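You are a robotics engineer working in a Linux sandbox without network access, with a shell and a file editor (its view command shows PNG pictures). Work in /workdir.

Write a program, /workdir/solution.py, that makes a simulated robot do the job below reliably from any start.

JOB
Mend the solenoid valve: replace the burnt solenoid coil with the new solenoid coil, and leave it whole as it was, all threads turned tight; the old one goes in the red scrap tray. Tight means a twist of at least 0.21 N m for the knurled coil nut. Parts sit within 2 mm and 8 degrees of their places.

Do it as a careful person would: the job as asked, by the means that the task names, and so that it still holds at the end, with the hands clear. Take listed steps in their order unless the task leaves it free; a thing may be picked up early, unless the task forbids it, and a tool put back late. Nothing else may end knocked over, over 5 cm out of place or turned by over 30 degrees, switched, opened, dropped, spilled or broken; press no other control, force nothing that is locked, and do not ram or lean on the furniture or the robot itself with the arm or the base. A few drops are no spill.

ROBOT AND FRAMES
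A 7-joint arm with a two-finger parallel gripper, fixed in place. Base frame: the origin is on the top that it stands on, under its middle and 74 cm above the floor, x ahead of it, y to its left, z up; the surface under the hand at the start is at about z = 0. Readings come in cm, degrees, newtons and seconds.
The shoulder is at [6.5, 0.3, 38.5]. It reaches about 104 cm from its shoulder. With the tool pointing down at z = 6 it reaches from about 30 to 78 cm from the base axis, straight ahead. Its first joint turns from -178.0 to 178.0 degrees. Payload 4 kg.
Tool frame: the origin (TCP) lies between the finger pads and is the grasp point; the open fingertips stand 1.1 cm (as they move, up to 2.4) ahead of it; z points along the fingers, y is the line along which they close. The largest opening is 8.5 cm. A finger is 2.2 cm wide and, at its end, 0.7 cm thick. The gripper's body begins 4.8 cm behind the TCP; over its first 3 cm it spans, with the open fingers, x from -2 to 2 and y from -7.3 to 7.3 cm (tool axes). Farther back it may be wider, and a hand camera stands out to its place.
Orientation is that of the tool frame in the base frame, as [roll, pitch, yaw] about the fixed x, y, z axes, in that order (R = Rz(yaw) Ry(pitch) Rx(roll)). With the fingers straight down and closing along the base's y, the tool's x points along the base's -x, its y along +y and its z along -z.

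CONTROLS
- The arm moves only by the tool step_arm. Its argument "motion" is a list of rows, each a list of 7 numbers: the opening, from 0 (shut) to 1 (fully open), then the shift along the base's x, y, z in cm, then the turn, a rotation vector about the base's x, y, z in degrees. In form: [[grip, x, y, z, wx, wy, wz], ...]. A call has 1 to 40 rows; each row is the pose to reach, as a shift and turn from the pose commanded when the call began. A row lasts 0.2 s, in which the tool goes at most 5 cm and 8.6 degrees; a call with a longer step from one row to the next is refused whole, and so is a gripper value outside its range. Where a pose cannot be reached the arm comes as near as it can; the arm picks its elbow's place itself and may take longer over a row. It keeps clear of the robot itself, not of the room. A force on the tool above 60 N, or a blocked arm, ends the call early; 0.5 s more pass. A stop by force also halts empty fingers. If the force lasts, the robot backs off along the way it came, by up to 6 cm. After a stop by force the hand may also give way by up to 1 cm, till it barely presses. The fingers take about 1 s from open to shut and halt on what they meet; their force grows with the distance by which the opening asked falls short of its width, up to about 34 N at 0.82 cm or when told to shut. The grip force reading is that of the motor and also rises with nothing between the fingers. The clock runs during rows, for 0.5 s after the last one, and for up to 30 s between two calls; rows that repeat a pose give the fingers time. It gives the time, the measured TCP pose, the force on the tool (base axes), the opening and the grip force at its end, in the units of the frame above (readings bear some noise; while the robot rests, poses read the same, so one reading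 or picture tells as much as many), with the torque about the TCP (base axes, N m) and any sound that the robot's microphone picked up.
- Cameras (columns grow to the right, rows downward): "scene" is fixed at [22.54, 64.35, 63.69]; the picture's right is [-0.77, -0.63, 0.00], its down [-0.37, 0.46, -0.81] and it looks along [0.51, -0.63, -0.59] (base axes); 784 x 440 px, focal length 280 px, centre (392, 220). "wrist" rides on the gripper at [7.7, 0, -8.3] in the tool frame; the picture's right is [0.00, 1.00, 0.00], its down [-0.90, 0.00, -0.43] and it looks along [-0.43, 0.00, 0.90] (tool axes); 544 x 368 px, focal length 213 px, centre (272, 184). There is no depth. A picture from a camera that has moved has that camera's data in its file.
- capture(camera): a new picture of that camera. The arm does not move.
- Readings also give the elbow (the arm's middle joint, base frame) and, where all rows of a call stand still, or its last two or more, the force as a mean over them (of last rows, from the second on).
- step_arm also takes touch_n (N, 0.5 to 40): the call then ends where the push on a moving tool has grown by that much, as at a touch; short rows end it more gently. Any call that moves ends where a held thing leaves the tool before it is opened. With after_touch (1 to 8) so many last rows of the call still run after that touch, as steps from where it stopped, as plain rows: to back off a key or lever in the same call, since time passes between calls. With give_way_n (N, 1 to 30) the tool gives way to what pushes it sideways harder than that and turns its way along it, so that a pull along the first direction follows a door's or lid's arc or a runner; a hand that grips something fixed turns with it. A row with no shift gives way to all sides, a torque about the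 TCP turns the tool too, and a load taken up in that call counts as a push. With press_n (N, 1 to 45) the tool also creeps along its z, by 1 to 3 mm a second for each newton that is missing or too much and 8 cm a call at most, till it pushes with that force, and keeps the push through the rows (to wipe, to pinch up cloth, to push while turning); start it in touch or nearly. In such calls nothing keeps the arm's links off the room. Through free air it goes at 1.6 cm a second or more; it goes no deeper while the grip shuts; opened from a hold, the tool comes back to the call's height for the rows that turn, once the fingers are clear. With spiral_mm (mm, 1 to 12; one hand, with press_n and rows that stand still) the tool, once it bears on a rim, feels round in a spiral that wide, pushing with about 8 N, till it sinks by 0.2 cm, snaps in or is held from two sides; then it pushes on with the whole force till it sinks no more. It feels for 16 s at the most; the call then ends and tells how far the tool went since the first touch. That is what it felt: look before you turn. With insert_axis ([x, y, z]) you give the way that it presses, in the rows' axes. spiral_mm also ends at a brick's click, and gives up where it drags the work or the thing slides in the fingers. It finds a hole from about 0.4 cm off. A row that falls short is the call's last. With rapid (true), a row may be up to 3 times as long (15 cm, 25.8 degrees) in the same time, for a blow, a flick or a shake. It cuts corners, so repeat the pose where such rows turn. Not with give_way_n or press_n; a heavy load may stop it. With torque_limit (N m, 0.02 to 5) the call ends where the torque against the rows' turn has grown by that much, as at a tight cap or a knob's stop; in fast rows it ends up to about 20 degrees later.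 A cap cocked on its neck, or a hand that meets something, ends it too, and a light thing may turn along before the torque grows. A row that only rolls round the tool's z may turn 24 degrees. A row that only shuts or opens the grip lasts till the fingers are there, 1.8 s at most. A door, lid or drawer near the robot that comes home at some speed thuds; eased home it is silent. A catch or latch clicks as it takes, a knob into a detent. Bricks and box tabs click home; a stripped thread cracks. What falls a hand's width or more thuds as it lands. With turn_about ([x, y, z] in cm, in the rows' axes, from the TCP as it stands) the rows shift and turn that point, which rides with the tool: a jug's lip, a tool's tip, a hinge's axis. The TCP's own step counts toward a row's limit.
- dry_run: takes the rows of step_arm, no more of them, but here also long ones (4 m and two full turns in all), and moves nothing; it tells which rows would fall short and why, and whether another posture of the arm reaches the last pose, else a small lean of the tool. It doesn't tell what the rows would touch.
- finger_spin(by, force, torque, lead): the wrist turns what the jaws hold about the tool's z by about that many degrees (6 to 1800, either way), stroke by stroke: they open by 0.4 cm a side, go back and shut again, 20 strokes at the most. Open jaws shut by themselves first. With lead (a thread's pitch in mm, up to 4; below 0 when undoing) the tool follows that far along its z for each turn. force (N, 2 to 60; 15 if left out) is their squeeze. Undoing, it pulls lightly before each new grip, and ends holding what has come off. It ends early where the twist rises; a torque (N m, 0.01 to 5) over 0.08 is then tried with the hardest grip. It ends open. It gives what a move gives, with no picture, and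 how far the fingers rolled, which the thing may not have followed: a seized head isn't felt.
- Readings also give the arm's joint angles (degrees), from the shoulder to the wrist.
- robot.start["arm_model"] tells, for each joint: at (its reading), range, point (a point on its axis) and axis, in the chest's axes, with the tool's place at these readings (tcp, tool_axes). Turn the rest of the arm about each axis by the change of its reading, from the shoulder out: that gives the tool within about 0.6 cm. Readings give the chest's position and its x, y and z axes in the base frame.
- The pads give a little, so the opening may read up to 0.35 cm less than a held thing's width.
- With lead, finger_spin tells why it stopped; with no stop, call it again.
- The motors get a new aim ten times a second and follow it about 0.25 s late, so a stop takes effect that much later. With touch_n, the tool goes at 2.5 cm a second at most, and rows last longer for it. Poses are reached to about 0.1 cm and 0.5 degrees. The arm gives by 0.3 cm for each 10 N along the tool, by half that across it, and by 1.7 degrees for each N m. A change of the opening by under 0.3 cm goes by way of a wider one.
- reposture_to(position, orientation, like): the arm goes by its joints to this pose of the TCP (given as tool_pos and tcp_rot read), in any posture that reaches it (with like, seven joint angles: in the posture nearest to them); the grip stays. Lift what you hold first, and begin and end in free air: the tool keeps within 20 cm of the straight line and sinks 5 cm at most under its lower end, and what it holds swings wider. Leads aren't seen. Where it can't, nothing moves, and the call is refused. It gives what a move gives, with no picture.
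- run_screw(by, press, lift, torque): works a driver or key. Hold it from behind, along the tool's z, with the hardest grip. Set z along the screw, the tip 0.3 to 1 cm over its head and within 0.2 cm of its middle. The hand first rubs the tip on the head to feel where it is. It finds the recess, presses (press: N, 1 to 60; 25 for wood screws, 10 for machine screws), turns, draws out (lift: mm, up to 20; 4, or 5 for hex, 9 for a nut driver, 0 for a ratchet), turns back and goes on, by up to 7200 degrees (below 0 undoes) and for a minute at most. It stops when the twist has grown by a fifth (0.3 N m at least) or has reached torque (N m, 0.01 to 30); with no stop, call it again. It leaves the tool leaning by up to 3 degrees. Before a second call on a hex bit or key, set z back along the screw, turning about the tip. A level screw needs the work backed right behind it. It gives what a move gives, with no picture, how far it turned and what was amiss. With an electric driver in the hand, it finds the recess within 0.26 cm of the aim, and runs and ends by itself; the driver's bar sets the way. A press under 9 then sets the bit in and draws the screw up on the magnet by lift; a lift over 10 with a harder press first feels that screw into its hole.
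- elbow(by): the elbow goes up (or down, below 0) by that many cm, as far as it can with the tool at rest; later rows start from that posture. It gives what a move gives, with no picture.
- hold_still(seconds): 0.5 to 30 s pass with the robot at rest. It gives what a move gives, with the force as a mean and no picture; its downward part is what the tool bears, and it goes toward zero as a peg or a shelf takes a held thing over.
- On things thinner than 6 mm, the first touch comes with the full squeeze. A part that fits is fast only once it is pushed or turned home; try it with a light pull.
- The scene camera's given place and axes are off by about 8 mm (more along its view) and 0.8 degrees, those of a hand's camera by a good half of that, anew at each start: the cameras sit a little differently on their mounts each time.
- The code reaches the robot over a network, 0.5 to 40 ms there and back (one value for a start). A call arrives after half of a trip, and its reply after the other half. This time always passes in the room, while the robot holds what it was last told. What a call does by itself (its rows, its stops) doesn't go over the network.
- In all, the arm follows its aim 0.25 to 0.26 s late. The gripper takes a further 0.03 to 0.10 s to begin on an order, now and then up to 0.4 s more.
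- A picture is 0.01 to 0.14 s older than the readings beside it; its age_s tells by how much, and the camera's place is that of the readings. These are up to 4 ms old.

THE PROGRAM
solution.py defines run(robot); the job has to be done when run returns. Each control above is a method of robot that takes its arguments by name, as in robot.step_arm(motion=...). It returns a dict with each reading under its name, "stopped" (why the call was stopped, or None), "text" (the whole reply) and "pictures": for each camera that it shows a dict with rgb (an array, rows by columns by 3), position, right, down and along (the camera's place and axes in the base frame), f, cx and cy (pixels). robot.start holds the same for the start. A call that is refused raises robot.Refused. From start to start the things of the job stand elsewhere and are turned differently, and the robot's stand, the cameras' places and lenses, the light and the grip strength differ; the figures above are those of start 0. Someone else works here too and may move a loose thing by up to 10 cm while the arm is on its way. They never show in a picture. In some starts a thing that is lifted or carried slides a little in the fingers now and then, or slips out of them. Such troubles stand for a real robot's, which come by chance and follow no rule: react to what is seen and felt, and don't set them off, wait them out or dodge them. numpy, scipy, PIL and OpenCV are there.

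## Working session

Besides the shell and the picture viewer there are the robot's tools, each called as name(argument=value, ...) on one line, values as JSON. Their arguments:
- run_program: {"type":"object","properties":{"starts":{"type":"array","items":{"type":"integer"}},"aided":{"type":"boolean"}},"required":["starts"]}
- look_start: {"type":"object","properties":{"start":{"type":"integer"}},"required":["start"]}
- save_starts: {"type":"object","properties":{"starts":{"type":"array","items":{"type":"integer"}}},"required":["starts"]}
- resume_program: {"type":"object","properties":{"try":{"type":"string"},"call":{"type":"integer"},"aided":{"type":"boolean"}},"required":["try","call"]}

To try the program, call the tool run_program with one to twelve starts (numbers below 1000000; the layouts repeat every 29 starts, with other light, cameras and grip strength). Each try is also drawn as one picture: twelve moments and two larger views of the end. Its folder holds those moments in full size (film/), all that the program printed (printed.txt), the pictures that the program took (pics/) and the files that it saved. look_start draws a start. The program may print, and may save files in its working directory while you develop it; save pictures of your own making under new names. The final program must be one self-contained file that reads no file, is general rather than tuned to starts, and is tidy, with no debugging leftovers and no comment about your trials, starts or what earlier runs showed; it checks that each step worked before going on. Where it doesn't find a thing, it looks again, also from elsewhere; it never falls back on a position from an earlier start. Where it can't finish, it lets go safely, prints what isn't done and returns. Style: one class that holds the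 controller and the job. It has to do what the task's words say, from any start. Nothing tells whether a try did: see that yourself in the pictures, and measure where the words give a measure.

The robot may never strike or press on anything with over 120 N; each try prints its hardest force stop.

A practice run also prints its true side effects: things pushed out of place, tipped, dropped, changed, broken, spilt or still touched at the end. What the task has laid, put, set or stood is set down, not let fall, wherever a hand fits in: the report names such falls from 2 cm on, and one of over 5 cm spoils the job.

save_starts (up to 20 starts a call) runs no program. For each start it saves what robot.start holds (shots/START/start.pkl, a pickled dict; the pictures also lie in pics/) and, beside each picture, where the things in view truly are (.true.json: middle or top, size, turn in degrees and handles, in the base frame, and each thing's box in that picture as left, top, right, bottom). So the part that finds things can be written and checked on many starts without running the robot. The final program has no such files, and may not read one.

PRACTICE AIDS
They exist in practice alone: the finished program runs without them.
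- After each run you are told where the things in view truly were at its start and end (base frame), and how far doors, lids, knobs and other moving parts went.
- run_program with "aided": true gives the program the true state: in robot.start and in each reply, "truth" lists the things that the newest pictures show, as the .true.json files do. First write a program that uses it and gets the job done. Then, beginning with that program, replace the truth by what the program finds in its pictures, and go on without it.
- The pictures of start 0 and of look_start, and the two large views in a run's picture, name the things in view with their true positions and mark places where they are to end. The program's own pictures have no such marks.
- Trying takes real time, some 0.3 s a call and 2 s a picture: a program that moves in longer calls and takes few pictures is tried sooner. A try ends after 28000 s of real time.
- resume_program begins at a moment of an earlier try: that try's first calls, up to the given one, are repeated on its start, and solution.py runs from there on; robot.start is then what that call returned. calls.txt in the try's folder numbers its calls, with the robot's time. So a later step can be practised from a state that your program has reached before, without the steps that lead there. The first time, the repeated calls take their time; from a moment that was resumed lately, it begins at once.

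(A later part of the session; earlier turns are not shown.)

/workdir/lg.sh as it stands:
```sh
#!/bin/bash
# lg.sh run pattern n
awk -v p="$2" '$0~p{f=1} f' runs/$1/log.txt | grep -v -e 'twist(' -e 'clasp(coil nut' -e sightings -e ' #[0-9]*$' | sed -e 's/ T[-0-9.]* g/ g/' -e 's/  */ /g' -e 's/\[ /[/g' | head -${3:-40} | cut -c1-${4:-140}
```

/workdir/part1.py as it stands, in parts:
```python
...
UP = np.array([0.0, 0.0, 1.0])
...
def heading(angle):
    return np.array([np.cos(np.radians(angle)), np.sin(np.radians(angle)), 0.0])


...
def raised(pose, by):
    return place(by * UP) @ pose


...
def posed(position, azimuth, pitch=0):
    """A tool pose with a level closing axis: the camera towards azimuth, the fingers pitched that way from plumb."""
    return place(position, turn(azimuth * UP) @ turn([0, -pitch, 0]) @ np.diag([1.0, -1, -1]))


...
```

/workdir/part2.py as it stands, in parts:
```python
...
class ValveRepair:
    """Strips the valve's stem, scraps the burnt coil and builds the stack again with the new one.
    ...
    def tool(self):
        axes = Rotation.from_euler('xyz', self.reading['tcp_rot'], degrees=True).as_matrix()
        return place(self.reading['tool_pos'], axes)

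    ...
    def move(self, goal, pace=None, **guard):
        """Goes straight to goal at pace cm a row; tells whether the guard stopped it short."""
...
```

```bash
cd /workdir && ./lg.sh 045_start126 'put_on.sound coil' 90 190; grep -n -i 'force' runs/045_start126/calls.txt | head; ls runs/045_start126
```

```text
 579.1 put_on(sound coil) -> !!InterruptedError('the sound coil slipped out of the fingers') 
 579.1 fetch(sound coil) -> !!InterruptedError('the sound coil slipped out of the fingers') 
 579.1 find(sound coil) -> [42.64 0.3 2.14]y-129t180
 579.1 close_look(sound coil,[42.64 0.33 2.54]) -> q0.84/c0.71@[42.64 0.3 2.14]y-129t180 
 579.1 look_at([42.64 0.33 2.54],22) -> view [46.45 -3.66 21.96]y135t180 F[0.0, 1.0, 1.2] g5.85 0.0 q[-22, 29, -23, 109, 16, 44, 125]
 581.4 take(sound coil) -> [42.56 0.21 7.12]y-127t180
 581.4 choose() -> [43.02 0.76 3.6 ]y51t150 
 589.0 move() -> False [43.16 0.76 3.59]y51t150 F[0.3, -0.6, -0.3] g6.37 0.0 q[19, 60, 7, 97, 15, 49, 23]
 593.7 clasp(sound coil) -> [43.07 0.75 3.59]y51t150 F[1.3, 0.5, 0.6] g4.19 34.1 q[19, 60, 7, 97, 15, 48, 23]
 595.2 move() -> False [42.95 0.69 8.57]y51t150 F[0.2, 0.0, -2.6] g4.19 34.0 q[20, 54, 8, 99, 14, 53, 26]
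 597.1 park() -> 
 597.1 gauge() -> True [42.5 0.07 7.11]y-129t180 grip [0.08 0.04 1.65]y179t31 gap 4.19
 597.1 choose() -> [51.19 -6.45 3.8 ]y99t120 
 597.1 lower([51.19 -6.45 3.8 ]y99t120) -> [51.1 -6.41 9.73]y99t120 F[0.3, -0.3, -0.4] g5.93 0.0 q[-53, 83, -44, 68, 0, 78, 127]
 602.3 move() -> True [51.2 -6.44 3.72]y99t120 F[-1.2, -0.2, 0.1] g4.19 34.0 q[-52, 90, -42, 63, 1, 77, 130]
 609.0 find(sound coil) -> [50.98 -5.02 3.01]y-110t90
 609.0 close_look(sound coil,[51.01 -4.99 2.97]) -> q1.08/c0.94@[50.98 -5.02 3.01]y-110t90 
 609.0 look_at([51.01 -4.99 2.97],22) -> view [52. -10.26 21.89]y100t180 F[-0.4, -0.1, -0.5] g5.93 0.0 q[-32, 38, -30, 96, 23, 52, 92]
 609.0 move() -> False [51.16 -6.57 22.13]y99t120 F[-0.3, -0.5, -0.3] g5.93 0.1 q[-55, 71, -48, 72, -5, 84, 121]
 613.2 right_way_round(sound coil,[50.98 -5.02 3.01]y-110t90) -> [50.98 -5.02 3.01]y-110t90 
 613.2 look_at([53.71 -21.8 3.01],22,-80.76) -> view [52.85 -16.38 22.03]y-81t180 F[-0.5, 0.2, 0.3] g5.93 0.1 q[-8, 37, 19, 92, -14, 53, -50]
 621.0 look_at([48.25 11.76 3.01],22,99.24) -> view [48.99 6.46 21.95]y100t180 F[-0.3, -0.1, 0.4] g5.93 0.0 q[-12, 34, -30, 103, 22, 49, 71]
 626.6 take(sound coil) -> [51.05 -5.11 7.11]y-170t90
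 626.6 choose() -> [50.81 -3.98 4.05]y99t150 
 629.9 move() -> False [50.74 -3.91 4.15]y99t150 F[0.3, -1.0, 0.1] g6.39 0.0 q[14, 57, -2, 107, 63, 36, 26]
 636.8 clasp(sound coil) -> [50.84 -3.97 4.12]y100t150 F[0.0, 0.7, 0.0] g4.19 34.3 q[13, 58, -2, 107, 62, 37, 27]
 638.3 move() -> False [50.89 -4.09 8.22]y100t150 F[0.2, 0.2, -3.0] g4.19 33.6 q[11, 52, -5, 108, 59, 40, 33]
 640.0 park() -> !!InterruptedError('the sound coil slipped out of the fingers') 
 640.0 gauge() -> True [51.07 -5.12 7.19]y-103t90 grip [-0.39 0.01 1.41]y1t120 gap 4.19
 640.0 choose() -> [51.61 -4.17 3.21]y-126t120 
 640.0 lower([51.61 -4.17 3.21]y-126t120) -> !!InterruptedError('the sound coil slipped out of the fingers') [51.43 -4.16 23.4 ]y-85t124 F[0.6, -1.4, 0.4] g0.0 28.4 q[33, 64, 38, 67, 8, 92, 
 640.0 move() -> False [50.98 -4. 23.16]y100t150 F[-0.2, 0.2, -2.8] g4.19 34.7 q[6, 34, -13, 105, 46, 56, 52]
 653.2 recover() -> 
 654.7 put_on(sound coil) -> !!RuntimeError('the sound coil is not to be found') 
 654.7 fetch(sound coil) -> !!RuntimeError('the sound coil is not to be found') 
 654.7 find(sound coil) -> !!RuntimeError('the sound coil is not to be found') [50.75 -4.87 22.32]y-112t20
 654.7 look_at([50.75 -4.87 22.32],36,None) -> view [51.72 0.59 35.91]y-100t180 F[0.2, 0.6, -0.2] g5.08 0.0 q[23, 24, 33, 88, -14, 72, -87]
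 654.7 move() -> False [51.34 -4.15 36.05]y-85t124 F[0.3, 0.1, 0.0] g5.08 0.0 q[34, 55, 42, 62, 14, 104, -97]
 658.8 close_look(sound coil,[3.05 24.64 2.1 ]) -> view 
 658.8 look_at([3.05 24.64 2.1 ],22) -> view [6.38 28.97 22.24]y-130t180 F[-0.6, 0.1, 0.0] g5.13 0.1 q[71, 17, -22, 129, 11, 35, 129]
 674.2 close_look(sound coil,[93.57 -9.72 2.1 ]) -> view 
 674.2 look_at([93.57 -9.72 2.1 ],22) -> view [62.75 -11.93 22.09]y80t180 F[0.3, -0.5, -0.6] g5.12 0.1 q[3, 48, 30, 73, -24, 65, 109]
 674.2 move() -> False [6.64 28.82 29.47]y-130t180 F[0.2, -0.2, -0.1] g5.09 0.1 q[65, 8, -26, 122, 4, 51, 137]
 681.9 look_at([64.75 -4.87 22.32],34,0) -> view [59.25 -4.81 33.81]y0t180 F[-0.1, -0.1, -0.5] g5.12 0.2 q[22, 40, 52, 74, -31, 80, 29]
 681.9 move() -> False [62.97 -11.97 34.11]y80t180 F[0.3, 1.3, -0.2] g5.07 0.2 q[3, 42, 33, 60, -21, 83, 106]
 687.0 look_at([57.75 7.25 22.32],34,60) -> view [55.06 2.55 34. ]y60t180 F[-0.6, -0.3, -0.1] g5.09 0.1 q[27, 31, 40, 84, -20, 73, 74]
 691.5 look_at([43.75 7.25 22.32],34,120) -> view [46.35 2.37 34.01]y120t180 F[0.7, -0.1, -0.3] g5.09 0.1 q[24, 18, 27, 100, -8, 65, 126]
 695.7 look_at([36.75 -4.87 22.32],34,180) -> view [41.53 -2.07 33.99]y-150t180 F[-0.4, 0.0, 0.4] g5.13 0.0 q[57, 38, 97, 109, -38, 79, -99]
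 704.5 look_at([43.75 -17. 22.32],34,240) -> view [46.66 -12.31 33.98]y-120t180 F[-0.8, 0.6, 0.2] g5.12 0.1 q[6, 20, 31, 96, -11, 66, -92]
 704.5 overlook(-2.85) -> [55.91 -2.79 42.06]y-3t180 F[-0.6, -0.4, 0.1] g5.12 0.1 q[1, 26, 7, 70, -3, 84, 3]
 719.1 close_look(sound coil,[5.39 27.1 2.14]) -> view 
 719.1 look_at([5.39 27.1 2.14],22) -> view [8.02 31.7 21.95]y-120t180 F[-0.1, -0.7, 0.1] g5.1 0.2 q[65, 21, -26, 125, 15, 37, 138]
 733.7 look_at([57.75 -17. 22.32],34,300) -> view [55.18 -12.24 34. ]y-60t180 F[-0.9, 0.1, 0.1] g5.1 0.1 q[8, 32, 37, 80, -20, 74, -30]
 733.7 move() -> False [8. 31.79 34.14]y-120t180 F[-0.1, -0.2, -0.9] g5.1 0.1 q[57, 8, -32, 112, 5, 61, 149]
 744.7 look_at([82.75 -4.87 22.32],34,0) -> view [71.3 -4.48 34.01]y-0t165 F[0.3, -0.5, -0.2] g5.09 0.1 q[5, 40, 20, 63, -16, 64, 14]
 748.4 look_at([66.75 22.84 22.32],34,60) -> view [64.18 18.06 34.01]y60t180 F[-0.2, -0.9, 0.1] g5.09 0.0 q[20, 44, 7, 52, -5, 83, 46]
 753.7 close_look(sound coil,[59.45 23.4 2.54]) -> q0.26/c0.19@[59.59 24.35 2.54]y142t90 
 753.7 look_at([59.45 23.4 2.54],22) -> view [56.65 18.47 21.82]y60t180 F[-0.2, -0.2, 0.2] g5.09 0.0 q[24, 41, 7, 82, -5, 57, 44]
 758.1 look_at([34.75 22.84 22.32],34,120) -> view [37.43 18.04 33.97]y120t180 F[-0.5, -0.4, -0.2] g5.09 0.0 q[21, 12, -10, 106, 2, 62, 88]
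 758.1 move() -> False [56.58 18.58 34.27]y60t180 F[0.2, 0.2, 0.1] g5.09 0.0 q[24, 34, 6, 71, -4, 75, 43]
 764.4 look_at([18.75 -4.87 22.32],34,180) -> view [23.72 -2.19 33.91]y-150t180 F[0.4, 0.2, -0.3] g5.09 0.0 q[-2, -14, 4, 132, 1, 62, -144]
 772.7 close_look(sound coil,[8.98 24.67 2.1 ]) -> view 
 772.7 look_at([8.98 24.67 2.1 ],22) -> view [13.64 27.31 22.12]y-150t180 F[-0.1, -1.0, 0.6] g5.14 0.3 q[78, 15, 5, 132, -2, 34, 138]
 787.8 look_at([34.75 -32.59 22.32],34,240) -> view [37.55 -27.85 33.92]y-120t180 F[0.3, -0.8, -0.5] g5.08 0.0 q[0, 27, 60, 98, -24, 70, -53]
 787.8 move() -> False [13.39 27.54 33.92]y-150t180 F[0.1, -0.5, 0.4] g5.08 0.1 q[78, 2, 3, 118, 0, 60, 135]
 799.9 look_at([66.75 -32.59 22.32],34,300) -> view [61.94 -29.78 33.93]y-30t180 F[0.2, 0.3, -0.6] g5.08 0.1 q[-18, 50, 31, 44, -23, 90, 8]
 805.4 close_look(sound coil,[55.19 17.77 6.42]) -> view 
 805.4 look_at([55.19 17.77 6.42],22) -> view [50.45 20.42 21.97]y-30t180 F[-0.8, -0.5, -0.2] g5.08 0.0 q[42, 37, 28, 94, -21, 54, -36]
 815.5 recover() -> 
calls.txt
film
film.png
log.txt
pics
printed.txt
q.pkl
shots.pkl
solution.py
```

```bash
cd /workdir && cat runs/045_start126/printed.txt; grep -n -e '!!' -e DROP -e 'scrap tray' runs/045_start126/log.txt | cut -c1-200 | head -50; head -5 runs/045_start126/calls.txt; grep -n -i -e stop runs/045_start126/calls.txt | cut -c1-200 | head -30
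```

```text
Stopped: the sound coil is not to be found. Not done: fit the sound coil; screw the nut tight; check the tray; check the valve.
real 525 troubles ['coil nut slipped out of', 'ped in row 2: the held ', 'sound coil slipped out ', 'sound coil is not to be']
12:  37.0 find(scrap tray) ->  [38.22 -2.7   0.  ]y135t0
15:  39.1  sightings(view,scrap tray) -> ([37.61 -3.14  0.  ]) 
16:  39.1  close_look(scrap tray,[37.61 -3.14  0.  ]) -> q1.18/c1.00@[38.22 -2.7   0.  ]y135t0 
19:  42.8   sightings(view,scrap tray,[37.61 -3.14  0.  ]) -> ([37.98 -1.99  0.  ],[38.   -2.09  0.  ]) 
29:  51.0 take_off(coil nut) -> !!InterruptedError('the coil nut slipped out of the fingers') 
65: 187.3  park() -> !!InterruptedError('the coil nut slipped out of the fingers') 
69: 200.3 DROP coil nut [43.69 27.1  11.49]y32t108
83: 224.8 take_off(sound coil) -> !!InterruptedError('stopped in row 2: the held thing left the tool; the commanded pose is no 
84: 224.8  find(sound coil) -> !!InterruptedError('stopped in row 2: the held thing left the tool; the commanded pose is no [55.15 18.41 12.85]y135t0
130: 295.9   look_at([48.15  6.29 12.85],34,240) -> !!InterruptedError('stopped in row 2: the held thing left the tool; the commanded pose is no [55.93 -3.02 42.11]y-3t180 F[0.0, 0.1, -0.6] T0.02 g5.0
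223: 445.6  find(scrap tray) ->  [32.02 -3.22  0.  ]y-48t0
224: 445.6   close_look(scrap tray,[38.22 -2.7   0.  ]) -> q1.17/c1.00@[32.02 -3.22  0.  ]y-48t0 
228: 450.9    sightings(view,scrap tray,[38.22 -2.7   0.  ]) -> ([32.66 -3.33  0.  ],[32.3  -2.63  0.  ]) 
239: 469.2  find(scrap tray) ->  [32.01 -3.25  0.  ]y132t0
240: 469.2   close_look(scrap tray,[32.02 -3.22  0.  ]) -> q1.16/c1.00@[32.01 -3.25  0.  ]y132t0 
244: 476.4    sightings(view,scrap tray,[32.02 -3.22  0.  ]) -> ([31.49 -3.17  0.  ],[32.06 -2.87  0.  ]) 
248: 489.1  find(scrap tray) ->  [32.05 -3.26  0.  ]y131t0
249: 489.1   close_look(scrap tray,[32.01 -3.25  0.  ]) -> q1.11/c0.87@[32.05 -3.26  0.  ]y131t0 
253: 492.4    sightings(view,scrap tray,[32.01 -3.25  0.  ]) -> ([31.9  -2.37  0.  ],[32.04 -3.01  0.  ]) 
310: 579.1 put_on(sound coil) -> !!InterruptedError('the sound coil slipped out of the fingers') 
311: 579.1  fetch(sound coil) -> !!InterruptedError('the sound coil slipped out of the fingers') 
346: 640.0   park() -> !!InterruptedError('the sound coil slipped out of the fingers') 
350: 640.0    lower([51.61 -4.17  3.21]y-126t120) -> !!InterruptedError('the sound coil slipped out of the fingers') [51.43 -4.16 23.4 ]y-85t124 F[0.6, -1.4, 0.4] T-0.02 g0.0 28.4 q[33, 64, 38, 67, 8,
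353: 654.7 put_on(sound coil) -> !!RuntimeError('the sound coil is not to be found') 
354: 654.7  fetch(sound coil) -> !!RuntimeError('the sound coil is not to be found') 
355: 654.7   find(sound coil) -> !!RuntimeError('the sound coil is not to be found') [50.75 -4.87 22.32]y-112t20
1 1.3 s step_arm
2 9.2 s reposture_to
3 9.2 s capture
4 16.1 s step_arm
5 16.1 s capture
```

View /workdir/runs/045_start126/film.png

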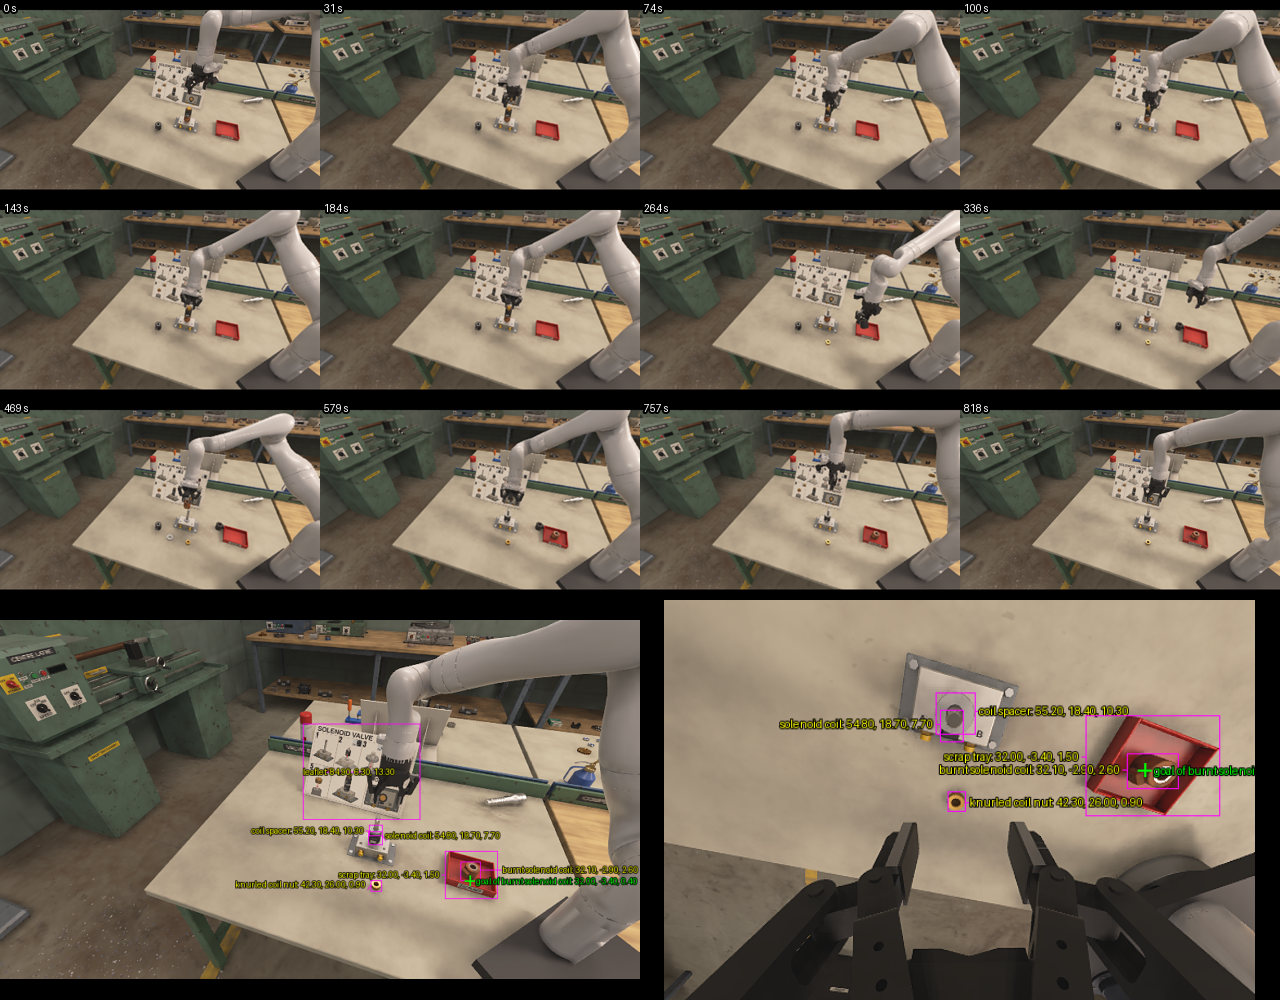

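```bash
cd /workdir && sed -n 65,150p runs/045_start126/log.txt | sed -e 's/  */ /g' | cut -c1-210
```

```text
 187.3 park() -> !!InterruptedError('the coil nut slipped out of the fingers') 
 187.3 gauge() -> True [55.23 18.43 18.75]y-8t0 grip [-0.05 -0. 1.89]y136t180 gap 2.9
 187.3 #12
 187.3 choose() -> [44.97 28.03 2.62]y135t180 
 200.3 DROP coil nut [43.69 27.1 11.49]y32t108
 204.2 recover() -> 
 205.9 take_off(coil nut) -> 
 205.9 find(coil nut) -> [42.26 26.06 0.85]y0t180
 205.9 look_at([45.22 28.11 10.79],36,None) -> view [40.63 25.26 36.16]y32t180 F[0.0, 0.1, -2.8] T-0.02 g5.25 6.0 q[14, 22, -30, 91, -169, -70, 165]
 205.9 overlook(31.87) -> [54.5 18.61 8.64]y13t124 F[-22.5, -3.0, 14.3] T-0.2 g7.57 0.2 q[33, 66, -2, 133, -25, -74, -3]
 211.7 move() -> False [55.3 18.72 35.47]y13t125 F[-0.1, -1.0, -2.9] T0.01 g5.36 6.1 q[42, 15, 10, 131, -50, -26, 33]
 218.2 #13
 218.2 sightings(view,coil nut) -> ([42.22 26. 0.85],[52.51 15.65 5.17],[58.83 19.78 5.82],[52.19 16.1 5.82]) 
 218.2 close_look(coil nut,[42.22 26. 0.85]) -> q0.97/c0.87@[42.26 26.06 0.85]y0t180 
 218.2 look_at([42.22 26. 0.85],22) -> view [37.49 22.98 21.98]y32t180 F[0.0, -0.1, -2.5] T0.0 g5.25 5.7 q[-4, 41, -62, 112, -135, -55, 132]
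 218.2 overlook(31.87) -> [47.52 29.54 42. ]y32t180 F[-0.6, 1.3, -1.4] T-0.04 g5.25 6.3 q[8, 38, -57, 66, -149, -91, 154]
 224.8 #14
 224.8 sightings(view,coil nut,[42.22 26. 0.85]) -> ([42.23 26.05 0.85],[42.24 26.09 0.85]) 
 224.8 take_off(sound coil) -> !!InterruptedError('stopped in row 2: the held thing left the tool; the commanded pose is no 
 224.8 find(sound coil) -> !!InterruptedError('stopped in row 2: the held thing left the tool; the commanded pose is no [55.15 18.41 12.85]y135t0
 224.8 seen_on_stem(sound coil) -> False [55.15 18.41 12.85]y135t0
 224.8 overlook(31.51) -> [47.52 29.33 42.18]y32t180 F[-0.1, -0.7, -2.3] T0.02 g5.25 6.1 q[5, 41, -67, 66, -142, -94, 149]
 231.6 #15
 231.6 overlook(26.41) -> [50.25 24.88 42.08]y26t180 F[0.0, 0.1, -3.0] T-0.06 g5.25 6.3 q[-4, 52, -90, 66, -126, -104, 140]
 237.5 #16
 237.5 look_at([55.15 18.41 12.85],36,None) -> view [52.91 13.49 35.99]y65t180 F[-0.1, -0.1, -2.6] T0.0 g5.25 6.3 q[-17, 71, -114, 79, -106, -115, 175]
 237.5 overlook(21.41) -> [52.11 20.44 42.09]y21t180 F[-1.0, 0.4, -2.8] T0.01 g5.25 5.7 q[-10, 52, -91, 67, -125, -104, 139]
 243.8 #17
 243.8 sightings(view,sound coil) -> ([ 49.09 -11.4 2.14]) 
 243.8 close_look(sound coil,[ 49.09 -11.4 2.14]) -> view 
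 243.8 look_at([ 49.09 -11.4 2.14],22) -> view [49.07 -5.82 40.27]y47t180 F[-0.7, -0.8, -1.8] T0.01 g5.25 6.0 q[-44, 66, -118, 84, -114, -118, 175]
 243.8 overlook(14.30) -> [54.26 13.83 42.02]y15t180 F[-1.0, 0.7, -2.7] T0.0 g5.25 5.9 q[-18, 53, -92, 68, -124, -105, 139]
 249.7 #18
 249.7 sightings(view,sound coil,[ 49.09 -11.4 2.14]) -> () 
 249.7 look_at([69.15 18.41 12.85],34,0) -> view [63.58 18.46 33.94]y0t180 F[0.5, -0.2, -2.4] T0.0 g5.25 5.7 q[-5, 63, -82, 51, -116, -101, 133]
 249.7 overlook(-6.76) -> [55.72 -6.62 42.06]y-7t180 F[0.1, -0.8, -2.7] T-0.03 g5.25 6.1 q[-41, 53, -93, 68, -123, -105, 141]
 256.6 #19
 256.6 sightings(view,sound coil) -> ([41.09 11.18 2.14]) 
 256.6 close_look(sound coil,[41.09 11.18 2.14]) -> view 
 256.6 look_at([41.09 11.18 2.14],22) -> view [35.55 11.2 21.84]y0t180 F[0.3, 0.0, -2.5] T0.01 g5.25 5.9 q[-31, 53, -86, 124, -120, -68, 94]
 256.6 overlook(16.19) -> [53.86 15.72 42.05]y16t180 F[0.6, -0.6, -3.4] T-0.01 g5.25 6.1 q[-15, 53, -92, 67, -124, -104, 139]
 264.1 #20
 264.1 sightings(view,sound coil,[41.09 11.18 2.14]) -> () 
 264.1 look_at([62.15 30.54 12.85],34,60) -> view [58.85 25.45 35.68]y58t180 F[-0.5, 0.0, -2.0] T-0.03 g5.25 5.8 q[3, 73, -112, 55, -92, -117, 176]
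 264.1 overlook(17.49) -> [53.47 16.92 41.84]y17t180 F[-0.4, 0.3, -2.1] T0.01 g5.25 6.1 q[-14, 53, -91, 67, -125, -104, 139]
 271.4 #21
 271.4 sightings(view,sound coil) -> () 
 271.4 look_at([48.15 30.54 12.85],34,120) -> view [50.96 23.92 41.67]y69t180 F[0.1, 0.5, -2.4] T-0.01 g5.25 6.1 q[-2, 64, -110, 66, -109, -117, 175]
 271.4 overlook(23.39) -> [51.4 22.17 41.95]y23t180 F[-1.0, 0.5, -1.5] T0.01 g5.25 6.0 q[-7, 56, -98, 67, -120, -109, 136]
 277.1 #22
 277.1 sightings(view,sound coil) -> ([48.42 -4.7 2.14],[ 48.98 -10.25 2.14]) 
 277.1 close_look(sound coil,[48.42 -4.7 2.14]) -> view 
 277.1 look_at([48.42 -4.7 2.14],22) -> view [47.07 -2.02 37.47]y59t180 F[-0.7, -0.3, -2.6] T-0.03 g5.25 6.0 q[-41, 70, -121, 93, -114, -118, 176]
 277.1 overlook(25.14) -> [50.65 23.75 42.11]y25t180 F[-0.6, -0.1, -2.8] T-0.02 g5.25 6.5 q[-5, 52, -90, 67, -126, -104, 140]
 283.8 #23
 283.8 sightings(view,sound coil,[48.42 -4.7 2.14]) -> () 
 283.8 close_look(sound coil,[ 48.98 -10.25 2.14]) -> view 
 283.8 look_at([ 48.98 -10.25 2.14],22) -> view [ 48.93 -11.06 38.66]y41t180 F[-0.2, 0.3, -1.0] T0.02 g5.25 5.9 q[-50, 68, -118, 85, -112, -118, 175]
 283.8 overlook(-2.46) -> [55.97 -2.5 42.03]y-2t180 F[0.6, 0.5, -1.7] T0.02 g5.25 5.6 q[-37, 52, -92, 68, -125, -104, 142]
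 289.9 #24
 289.9 sightings(view,sound coil,[ 48.98 -10.25 2.14]) -> () 
 289.9 look_at([41.15 18.41 12.85],34,180) -> view [51.96 -2.7 41.77]y46t180 F[-0.2, -0.3, -2.4] T0.0 g5.25 6.2 q[-38, 64, -115, 77, -113, -117, 176]
 289.9 overlook(-12.74) -> [ 54.64 -12.38 41.84]y-13t180 F[-0.6, -0.8, -2.3] T0.0 g5.25 6.2 q[-48, 52, -91, 68, -125, -104, 142]
 295.9 #25
 295.9 sightings(view,sound coil) -> () 
 295.9 look_at([48.15 6.29 12.85],34,240) -> !!InterruptedError('stopped in row 2: the held thing left the tool; the commanded pose is no [55.93 -3.02 42.11]y-3t180 F[0.0, 0.1, -0.6] T0.02 g5.06 0.1 q[-37, 53, 
 295.9 overlook(-2.97) -> [55.94 -3.02 42.13]y-3t180 F[-0.6, 0.4, 0.7] T0.02 g5.06 0.1 q[-37, 53, -93, 68, -124, -106, 141]
 300.5 recover() -> 
 301.4 take_off(sound coil) -> 
 301.4 find(sound coil) -> [42.64 0.33 2.54]y-148t180
 301.4 seen_on_stem(sound coil) -> False [55.15 18.41 12.85]y135t0
 301.4 overlook(-3.09) -> [55.97 -3.05 42.03]y-3t180 F[0.7, 0.1, 0.3] T-0.03 g5.06 0.1 q[-1, 27, 5, 69, -2, 84, 3]
 325.2 #26
 325.2 move() -> False [55.01 18.5 23.52]y135t180 F[0.0, 0.2, 0.8] T-0.01 g5.06 0.1 q[7, 41, -24, 84, 18, 59, 100]
 328.8 #27
 328.8 look_at([55.15 18.41 12.85],36,None) -> view [55.04 13.04 36.02]y90t180 F[1.1, -0.1, -0.4] T-0.02 g5.06 0.0 q[7, 30, -14, 76, 7, 75, 69]
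 328.8 move() -> False [55.34 18.29 36.02]y90t180 F[0.5, 1.3, -0.3] T-0.04 g5.06 0.1 q[12, 32, -14, 72, 7, 77, 64]
 332.2 #28
 332.2 sightings(view,sound coil) -> ([42.74 0.59 2.54]) 
 332.2 close_look(sound coil,[42.74 0.59 2.54]) -> q0.47/c0.10@[42.62 0.33 2.54]y-162t0 
 332.2 look_at([42.74 0.59 2.54],22) -> view [42.52 -4.55 21.91]y90t180 F[0.2, -0.7, -0.8] T-0.02 g5.06 0.2 q[-14, 24, -8, 117, 5, 40, 92]
 336.3 #29
 336.3 sightings(view,sound coil,[42.74 0.59 2.54]) -> ([42.61 0.34 2.54]) 
 336.3 look_at([69.15 18.41 12.85],34,0) -> view [63.78 18.48 34.01]y0t180 F[0.2, 0.0, -0.3] T-0.01 g5.06 0.1 q[20, 44, 6, 53, -4, 83, -15]
 336.3 move() -> False [42.62 -4.62 34.08]y90t180 F[-0.5, 0.5, 0.3] T-0.02 g5.06 0.1 q[-15, 13, -10, 105, 2, 62, 95]
 341.9 #30
```

```bash
cd /workdir && awk '$2>185 && $2<226' runs/045_start126/calls.txt; grep -n 'overlook' runs/045_start12[5-9]/log.txt runs/045_start13?/log.txt | awk '{print}' | sed -e 's/  */ /g' | cut -c1-200 | grep -v 't180' | head -20
```

```text
89 185.8 s step_arm
90 187.3 s step_arm
91 187.3 s capture
92 190.0 s step_arm
93 191.5 s step_arm
94 197.1 s step_arm
95 199.0 s step_arm
96 200.3 s step_arm
97 202.2 s step_arm
98 204.2 s hold_still
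99 205.9 s step_arm
100 206.7 s step_arm
101 207.4 s step_arm
102 211.7 s reposture_to
103 214.0 s step_arm
104 218.2 s step_arm
105 218.2 s capture
106 219.7 s step_arm
107 221.2 s step_arm
108 222.7 s step_arm
109 224.8 s step_arm
110 224.8 s capture
runs/045_start126/log.txt:74: 205.9 overlook(31.87) -> [54.5 18.61 8.64]y13t124 F[-22.5, -3.0, 14.3] T-0.2 g7.57 0.2 q[33, 66, -2, 133, -25, -74, -3]
```

```bash
cd /workdir && grep -n -e '!!' -e DROP -e BIND runs/045_start125/log.txt runs/045_start131/log.txt | sed -e 's/  */ /g' | cut -c1-330 | head -30
```

```text
runs/045_start125/log.txt:1: 0.0 find_valve() -> !!InterruptedError("stopped in row 5: the arm was blocked (arm near the robot's body); the c 
runs/045_start125/log.txt:2: 0.0 overlook(102.38) -> !!InterruptedError("stopped in row 5: the arm was blocked (arm near the robot's body); the c [-10.51 48.38 41.98]y152t180 F[0.3, 0.8, 0.9] T0.03 g8.53 0.0 q[99, 30, -18, 66, 9, 86, 37]
runs/045_start125/log.txt:4: 3.8 find_valve() -> !!InterruptedError("stopped in row 2: the arm was blocked (arm near the robot's body); the c 
runs/045_start125/log.txt:5: 3.8 overlook(102.26) -> !!InterruptedError("stopped in row 2: the arm was blocked (arm near the robot's body); the c [-10.59 48.79 42.03]y149t180 F[0.1, 0.0, -0.5] T0.0 g8.53 0.1 q[99, 30, -18, 65, 9, 86, 34]
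runs/045_start125/log.txt:35: 55.0 take_off(coil nut) -> !!InterruptedError('the coil nut slipped out of the fingers') 
runs/045_start125/log.txt:71: 192.9 park() -> !!InterruptedError('the coil nut slipped out of the fingers') 
runs/045_start125/log.txt:75: 206.1 DROP coil nut [11.66 50.22 15.3 ]y77t112
runs/045_start125/log.txt:131: 322.4 BIND
runs/045_start125/log.txt:250: 503.0 screw_on() -> !!InterruptedError('the coil nut slipped out of the fingers') 
runs/045_start125/log.txt:251: 503.0 fetch(coil nut) -> !!InterruptedError('the coil nut slipped out of the fingers') 
runs/045_start125/log.txt:263: 516.6 park() -> !!InterruptedError('the coil nut slipped out of the fingers') 
runs/045_start125/log.txt:267: 516.6 lower([ 7.85 47.07 2.31]y-41t128) -> !!InterruptedError('the coil nut slipped out of the fingers') [10.87 46.11 14.65]y-180t150 F[-0.3, -0.2, 1.0] T0.01 g0.0 30.5 q[84, 50, -30, 100, 61, 64, 31]
runs/045_start125/log.txt:268: 516.6 move() -> !!InterruptedError('the coil nut slipped out of the fingers') [10.87 46.11 14.65]y-180t150 F[-0.3, -0.2, 1.0] T0.01 g0.0 30.5 q[84, 50, -30, 100, 61, 64, 31]
runs/045_start131/log.txt:29: 47.6 take_off(coil nut) -> !!InterruptedError('the coil nut slipped out of the fingers') 
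runs/045_start131/log.txt:65: 179.1 park() -> !!InterruptedError('the coil nut slipped out of the fingers') 
runs/045_start131/log.txt:69: 193.5 DROP coil nut [40.75 50.58 12.29]y51t112
runs/045_start131/log.txt:124: 289.8 BIND
```

```bash
cd /workdir && cat part1.py part2.py > solution.py && cat >> solution.py <<'EOF'

def run(robot):
    job = ValveRepair(robot)
    job.opening = 1.0
    print(robot.start['text'][:600])
    sa = robot.step_arm
    def s(**k):
        r = sa(**k); print('ROWS', len(k['motion']), np.round(k['motion'][0],2), np.round(k['motion'][-1],2)); print(r['stopped']); print(r['text'][:500]); return r
    job.robot = Bag(step_arm=s, Refused=robot.Refused)
    try: job.move(raised(job.tool, 42 - job.tool[2, 3]))
    except InterruptedError as e: print('EXC', e)
    try: job.move(posed(56 * heading(31.87) + 42 * UP, 31.87))
    except InterruptedError as e: print('EXC', e)
EOF
```

```text
(no output)
```

resume_program(try="045_start126", call=99, aided=true)

```text
start 126: the program ran to its end; ended at 208 s after 2 calls; force stops 0; side effects: none; picture: runs/046_start126/film.png
truly, at the start (base frame, cm): solenoid coil middle [61.3, 37.5, 2.2], turned -143.0 degrees; coil spacer middle [55.2, 18.4, 10.3], turned -135.0 degrees; solenoid coil middle [54.8, 18.7, 12.8], turned -135.0 degrees; knurled coil nut middle [55.2, 18.4, 15.8], turned -135.0 degrees; burnt solenoid coil middle [54.8, 18.7, 7.7], turned -135.0 degrees; red scrap tray top [38.2, -2.8, 0.4], turned -135.0 degrees; scrap tray middle [38.2, -2.8, 1.5], turned -135.0 degrees
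truly, at the end (base frame, cm): solenoid coil middle [61.3, 37.5, 2.2], turned -143.0 degrees; coil spacer middle [55.2, 18.4, 10.3], turned -135.0 degrees; solenoid coil middle [54.8, 18.7, 12.9], turned -135.0 degrees; knurled coil nut middle [42.3, 26.0, 0.9], turned 91.0 degrees; burnt solenoid coil middle [54.8, 18.7, 7.7], turned -135.0 degrees; scrap tray middle [38.2, -2.8, 1.5], turned -135.0 degrees
time: 205.9
tool_pos: [43.71, 27.18, 11.41]
tcp_rot: [179.5, -71.9, 32.0]
force: [0.2, 0.1, 0.3]
mean force: [0.09, 0.14, -0.11]
wrist_torque: [0.02, -0.02, 0.01]
finger_gap: 5.07
grip_force: 0.0
joint angles: [57.1, 88.7, 13.7, 145.0, -21.1, -117.2, -31.8]
elbow: [29.43, 35.22, 39.09]
joints allow a turn about the tool's z of: [140.0, -210.0]
chest position: [-0.01, 0.0, 38.48]
chest axes: [[1.0, 0.0, 0.0], [0.0, 1.0, 0.0], [0.0, 0.0, 1.0]]
ROWS 10 [ 1.    0.    0.    3.82  0.    0.   -0.  ] [ 1.    0.    0.   30.59  0.    0.   -0.  ]
None
time: 207.1
tool_pos: [43.71, 27.26, 11.53]
tcp_rot: [179.6, -72.0, 32.0]
force: [-0.1, -0.6, -0.3]
wrist_torque: [0.0, 0.04, 0.01]
finger_gap: 8.51
grip_force: 0.1
joint angles: [56.6, 88.3, 13.2, 145.0, -20.7, -117.3, -30.9]
elbow: [29.8, 34.93, 39.57]
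out of reach, approached as far as the arm can: row 1 (row 1: joint 4, 6 at its end (1 is at the shoulder); short by 3.7 cm and 0.0 degrees)
joints allow a turn about the tool's z of: [140.0, -220.0]
chest position: [-0.01, 0.0, 38.48]
chest axe
ROWS 12 [ 1.    0.38  0.23  3.05 -3.78  6.13  0.01] [  1.     3.85   2.31  30.47 -37.79  61.29   0.14]
None
time: 207.8
tool_pos: [43.84, 27.28, 11.62]
tcp_rot: [179.5, -71.9, 32.0]
force: [-0.1, 0.3, 0.1]
wrist_torque: [-0.01, 0.0, 0.01]
finger_gap: 8.51
grip_force: 0.2
joint angles: [55.2, 87.7, 12.1, 144.9, -19.9, -117.5, -28.8]
elbow: [30.35, 34.27, 40.28]
out of reach, approached as far as the arm can: row 1 (row 1: joint 4, 6 at its end (1 is at the shoulder); short by 3.1 cm and 7.0 degrees)
joints allow a turn about the tool's z of: [140.0, -220.0]
chest position: [-0.01, 0.0, 38.48]
chest axe
```

```bash
cd /workdir && cp final_v6.py solution.py; cat runs/046*/printed.txt
```

```text
time: 205.9
tool_pos: [43.71, 27.18, 11.41]
tcp_rot: [179.5, -71.9, 32.0]
force: [0.2, 0.1, 0.3]
mean force: [0.09, 0.14, -0.11]
wrist_torque: [0.02, -0.02, 0.01]
finger_gap: 5.07
grip_force: 0.0
joint angles: [57.1, 88.7, 13.7, 145.0, -21.1, -117.2, -31.8]
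elbow: [29.43, 35.22, 39.09]
joints allow a turn about the tool's z of: [140.0, -210.0]
chest position: [-0.01, 0.0, 38.48]
chest axes: [[1.0, 0.0, 0.0], [0.0, 1.0, 0.0], [0.0, 0.0, 1.0]]
ROWS 10 [ 1.    0.    0.    3.82  0.    0.   -0.  ] [ 1.    0.    0.   30.59  0.    0.   -0.  ]
None
time: 207.1
tool_pos: [43.71, 27.26, 11.53]
tcp_rot: [179.6, -72.0, 32.0]
force: [-0.1, -0.6, -0.3]
wrist_torque: [0.0, 0.04, 0.01]
finger_gap: 8.51
grip_force: 0.1
joint angles: [56.6, 88.3, 13.2, 145.0, -20.7, -117.3, -30.9]
elbow: [29.8, 34.93, 39.57]
out of reach, approached as far as the arm can: row 1 (row 1: joint 4, 6 at its end (1 is at the shoulder); short by 3.7 cm and 0.0 degrees)
joints allow a turn about the tool's z of: [140.0, -220.0]
chest position: [-0.01, 0.0, 38.48]
chest axe
ROWS 12 [ 1.    0.38  0.23  3.05 -3.78  6.13  0.01] [  1.     3.85   2.31  30.47 -37.79  61.29   0.14]
None
time: 207.8
tool_pos: [43.84, 27.28, 11.62]
tcp_rot: [179.5, -71.9, 32.0]
force: [-0.1, 0.3, 0.1]
wrist_torque: [-0.01, 0.0, 0.01]
finger_gap: 8.51
grip_force: 0.2
joint angles: [55.2, 87.7, 12.1, 144.9, -19.9, -117.5, -28.8]
elbow: [30.35, 34.27, 40.28]
out of reach, approached as far as the arm can: row 1 (row 1: joint 4, 6 at its end (1 is at the shoulder); short by 3.1 cm and 7.0 degrees)
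joints allow a turn about the tool's z of: [140.0, -220.0]
chest position: [-0.01, 0.0, 38.48]
chest axe
```

```bash
cd /workdir && head -14 runs/045_start125/calls.txt; head -12 runs/045_start125/log.txt | sed -e 's/  */ /g' | cut -c1-260; grep -l 'was blocked' runs/*/log.txt | head -20; grep -h 'was blocked' runs/*/log.txt | sed -e 's/  */ /g' | cut -c1-60 | awk '{print $2}' | sed 's/(.*//' | sort | uniq -c
```

```text
1 1.3 s step_arm
2 2.9 s step_arm
3 3.8 s step_arm
4 5.0 s step_arm
5 5.9 s step_arm
6 6.8 s step_arm
7 8.0 s step_arm
8 10.2 s step_arm
9 10.2 s capture
10 19.2 s step_arm
11 19.2 s capture
12 28.4 s step_arm
13 28.4 s capture
14 30.3 s step_arm
 0.0 find_valve() -> !!InterruptedError("stopped in row 5: the arm was blocked (arm near the robot's body); the c 
 0.0 overlook(102.38) -> !!InterruptedError("stopped in row 5: the arm was blocked (arm near the robot's body); the c [-10.51 48.38 41.98]y152t180 F[0.3, 0.8, 0.9] T0.03 g8.53 0.0 q[99, 30, -18, 66, 9, 86, 37]
 2.9 recover() -> 
 3.8 find_valve() -> !!InterruptedError("stopped in row 2: the arm was blocked (arm near the robot's body); the c 
 3.8 overlook(102.26) -> !!InterruptedError("stopped in row 2: the arm was blocked (arm near the robot's body); the c [-10.59 48.79 42.03]y149t180 F[0.1, 0.0, -0.5] T0.0 g8.53 0.1 q[99, 30, -18, 65, 9, 86, 34]
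 5.9 recover() -> 
 6.8 find_valve() -> 
 6.8 overlook(102.24) -> [-11.8 54.73 42.01]y102t180 F[-0.1, -1.1, 0.4] T-0.02 g8.53 0.0 q[103, 39, -11, 48, 7, 93, -9]
 10.2 #0
 10.2 valve_in(view) -> q0.67/c0.45@[25.53 52.42 -0. ]y0t0 
 19.2 #1
 19.2 valve_in(view,[25.53 52.42 -0. ]) -> q1.00/c0.91@[25.9 52.26 -0. ]y-179t0 
runs/021_start24/log.txt
runs/045_start125/log.txt
      2 find_valve
     11 lower
     11 move
      2 overlook
     11 park
      1 take_off
```

```bash
cd /workdir && ./lg.sh 045_start133 DROP 70 130; grep -n -A3 BIND runs/045_start125/log.txt runs/045_start131/log.txt | sed -e 's/  */ /g' | cut -c1-200
```

```text
 192.8 DROP coil nut [40.92 50.58 15.36]y51t108
 196.7 recover() -> 
 198.4 take_off(coil nut) -> !!RuntimeError('the coil nut is not to be found') 
 198.4 find(coil nut) -> !!RuntimeError('the coil nut is not to be found') [42.04 51.98 14.74]y122t71
 198.4 look_at([42.04 51.98 14.74],36,None) -> view [38.58 47.68 36.08]y51t180 F[0.2, -0.3, 0.0] g5.08 0.1 q[54, 39, -2, 58, 2, 83
 198.4 overlook(51.03) -> [35.25 43.56 42.02]y51t180 F[0.2, 0.1, 0.1] g5.08 0.0 q[54, 30, -3, 63, 1, 86, -6]
 210.4 close_look(coil nut,[27.35 56.72 5.17]) -> q0.00/c0.59@[27.05 57.75 5.82]y0t0 
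 210.4 look_at([27.35 56.72 5.17],22) -> view [23.91 52.48 21.91]y52t180 F[0.1, -0.3, 0.3] g5.08 0.1 q[70, 43, -2, 79, 2, 58, -21]
 214.2 close_look(coil nut,[28.92 56.65 5.17]) -> q0.50/c0.74@[26.98 57.04 5.17]y0t0 
 214.2 look_at([28.92 56.65 5.17],22) -> view [25.51 52.35 22.01]y52t180 F[-0.5, -0.3, -0.4] g5.08 0.0 q[68, 44, -2, 77, 2, 60, -1
 215.9 close_look(coil nut,[27.27 49.08 5.17]) -> q0.00/c0.27@[26.37 49.38 5.82]y0t0 
 215.9 look_at([27.27 49.08 5.17],22) -> view [23.88 44.75 22.09]y52t180 F[-0.1, -0.1, 0.3] g5.08 0.0 q[66, 35, -3, 95, 2, 50, -18
 217.8 look_at([56.04 51.98 14.74],34,0) -> view [46.14 48.02 34.03]y-0t180 F[-0.7, -1.1, -0.9] g5.08 0.0 q[53, 48, 9, 45, -6, 87,
 217.8 move() -> False [23.86 44.69 33.9 ]y52t180 F[-0.7, 0.9, -0.8] g5.08 0.0 q[66, 27, -4, 84, 2, 69, -18]
 222.1 close_look(coil nut,[28.17 49.31 5.82]) -> q0.00/c0.38@[26.31 49.35 5.82]y0t0 
 222.1 look_at([28.17 49.31 5.82],22) -> view [22.72 49.28 21.97]y-0t180 F[-0.4, 0.1, -0.2] g5.08 0.1 q[76, 39, 8, 87, -6, 55, -67
 226.2 look_at([49.04 64.11 14.74],34,60) -> view [42.72 54.56 33.89]y60t165 F[0.1, -0.4, 0.3] g5.08 0.0 q[53, 40, -4, 62, 2, 62, 
 226.2 move() -> False [22.72 49.32 34.06]y-0t180 F[-0.1, 0.4, 0.3] g5.08 0.1 q[76, 32, 8, 76, -4, 73, -68]
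 231.3 look_at([35.04 64.11 14.74],34,120) -> view [34.84 54.04 34.09]y120t180 F[-0.6, 0.1, 0.2] g5.08 0.0 q[56, 47, -17, 50, 12, 
 234.5 look_at([28.04 51.98 14.74],34,180) -> view [33.54 52.08 33.97]y-180t180 F[-0.4, 0.9, 0.3] g5.08 0.2 q[49, 45, -30, 57, 21,
 237.2 close_look(coil nut,[26.82 56.55 5.17]) -> q0.00/c0.39@[26.09 56.83 5.82]y0t0 
 237.2 look_at([26.82 56.55 5.17],22) -> view [32.28 56.63 22.14]y180t180 F[0.2, -0.4, 0.3] g5.08 0.2 q[54, 55, -28, 59, 24, 71, 1
 240.6 look_at([35.04 39.86 14.74],34,240) -> view [34.98 45.42 33.92]y-90t180 F[1.0, 0.4, 0.6] g5.08 0.1 q[74, 36, 30, 72, -18, 7
 240.6 move() -> False [32.31 56.59 34. ]y-180t180 F[-0.6, 0.4, 0.1] g5.08 0.0 q[55, 50, -29, 45, 22, 88, 105]
 250.4 close_look(coil nut,[7.58 33.25 0.85]) -> view 
 250.4 look_at([7.58 33.25 0.85],22) -> view [13.05 33.14 21.96]y180t180 F[-0.5, -0.2, -0.6] g5.08 0.0 q[58, 23, -25, 121, 15, 39,
 260.0 look_at([49.04 39.86 14.74],34,300) -> view [46.27 44.57 33.98]y-60t180 F[0.5, 0.1, 0.3] g5.08 0.0 q[59, 44, 26, 55, -18, 8
 260.0 move() -> False [13.04 33.31 34.01]y180t180 F[0.2, -0.3, 0.1] g5.08 0.1 q[52, 11, -31, 109, 6, 62, 95]
 269.0 close_look(coil nut,[31.78 56.38 5.17]) -> view 
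 269.0 look_at([31.78 56.38 5.17],22) -> view [29.06 61.11 21.99]y-60t180 F[1.0, 0.8, -0.1] g5.08 0.2 q[78, 58, 25, 50, -22, 76, -
 273.2 look_at([74.04 51.98 14.74],34,0) -> view [58.73 45.08 33.92]y-0t165 F[1.3, 0.2, -0.7] g5.08 0.1 q[52, 50, 20, 44, -6, 76, 
 273.2 move() -> False [29.07 60.94 34. ]y-60t180 F[0.3, 0.2, -0.6] g5.08 0.1 q[76, 54, 26, 35, -20, 94, -122]
 278.0 look_at([58.04 79.7 14.74],34,60) -> view [44.68 60.52 34.1 ]y60t165 F[-0.1, -0.1, -0.6] g5.08 0.1 q[58, 50, 3, 43, -3, 72,
 281.1 look_at([26.04 79.7 14.74],34,120) -> view [24.13 68.43 34.02]y90t165 F[-0.8, -0.4, 0.2] g5.08 0.1 q[71, 49, -5, 44, 0, 72,
 283.4 look_at([10.04 51.98 14.74],34,180) -> view [15.7 51.98 34.03]y-180t180 F[0.1, -0.2, 0.4] g5.08 0.0 q[66, 35, -24, 73, 14, 
 287.4 look_at([26.04 24.27 14.74],34,240) -> view [25.93 29.82 33.93]y-90t180 F[-0.4, 0.0, -0.5] g5.08 0.0 q[86, 12, 36, 108, -8,
 295.5 close_look(coil nut,[26.12 48.8 5.82]) -> view 
 295.5 look_at([26.12 48.8 5.82],22) -> view [23.35 53.52 22.04]y-60t180 F[0.0, -0.6, 0.0] g5.08 0.0 q[84, 45, 23, 77, -18, 62, -1
 299.4 close_look(coil nut,[26.31 54.69 5.82]) -> q0.00/c0.47@[26.31 56.65 5.82]y0t0 
 299.4 look_at([26.31 54.69 5.82],22) -> view [23.6 59.56 21.91]y-60t180 F[0.2, 0.0, 1.2] g5.08 0.1 q[83, 52, 22, 61, -19, 70, -12
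 301.0 close_look(coil nut,[7.79 33.88 0.85]) -> q0.24/c0.16@[8.7 33.59 0.85]y0t0 
 301.0 look_at([7.79 33.88 0.85],22) -> view [13.32 33.9 22.12]y180t180 F[0.7, -0.3, 0.6] g5.08 0.2 q[46, 28, -43, 120, 28, 43, 73
 308.6 look_at([58.04 24.27 14.74],34,300) -> view [55.26 28.92 33.83]y-60t180 F[1.2, 0.6, -0.5] g5.08 0.1 q[35, 39, 10, 63, -7, 7
 308.6 move() -> False [13.38 34.04 34.13]y180t180 F[-0.3, 0.0, -0.6] g5.08 0.0 q[35, 16, -53, 107, 15, 63, 86]
 317.6 recover() -> 
runs/045_start125/log.txt:131: 322.4 BIND
runs/045_start125/log.txt-132- 322.4 move() -> False [25.93 53.57 23.17]y180t180 F[0.6, -0.4, -2.0] T0.02 g4.2 37.6 q[53, 49, -34, 72, 27, 67, 92]
runs/045_start125/log.txt-133- 328.1 gauge() -> True [25.92 53.56 19.38]y-180t2 grip [0.01 0. 3.79]y-1t179 gap 4.2
runs/045_start125/log.txt-134- 328.1 #21
--
runs/045_start131/log.txt:124: 289.8 BIND
runs/045_start131/log.txt-125- 289.8 move() -> False [29.02 51.49 23.36]y0t180 F[0.0, 0.6, -2.4] T-0.04 g4.19 34.6 q[70, 43, 8, 75, -6, 62, -61]
runs/045_start131/log.txt-126- 295.6 gauge() -> True [29.01 51.55 19.62]y0t1 grip [-0. -0.08 3.74]y-0t178 gap 4.19
runs/045_start131/log.txt-127- 295.6 #21
```

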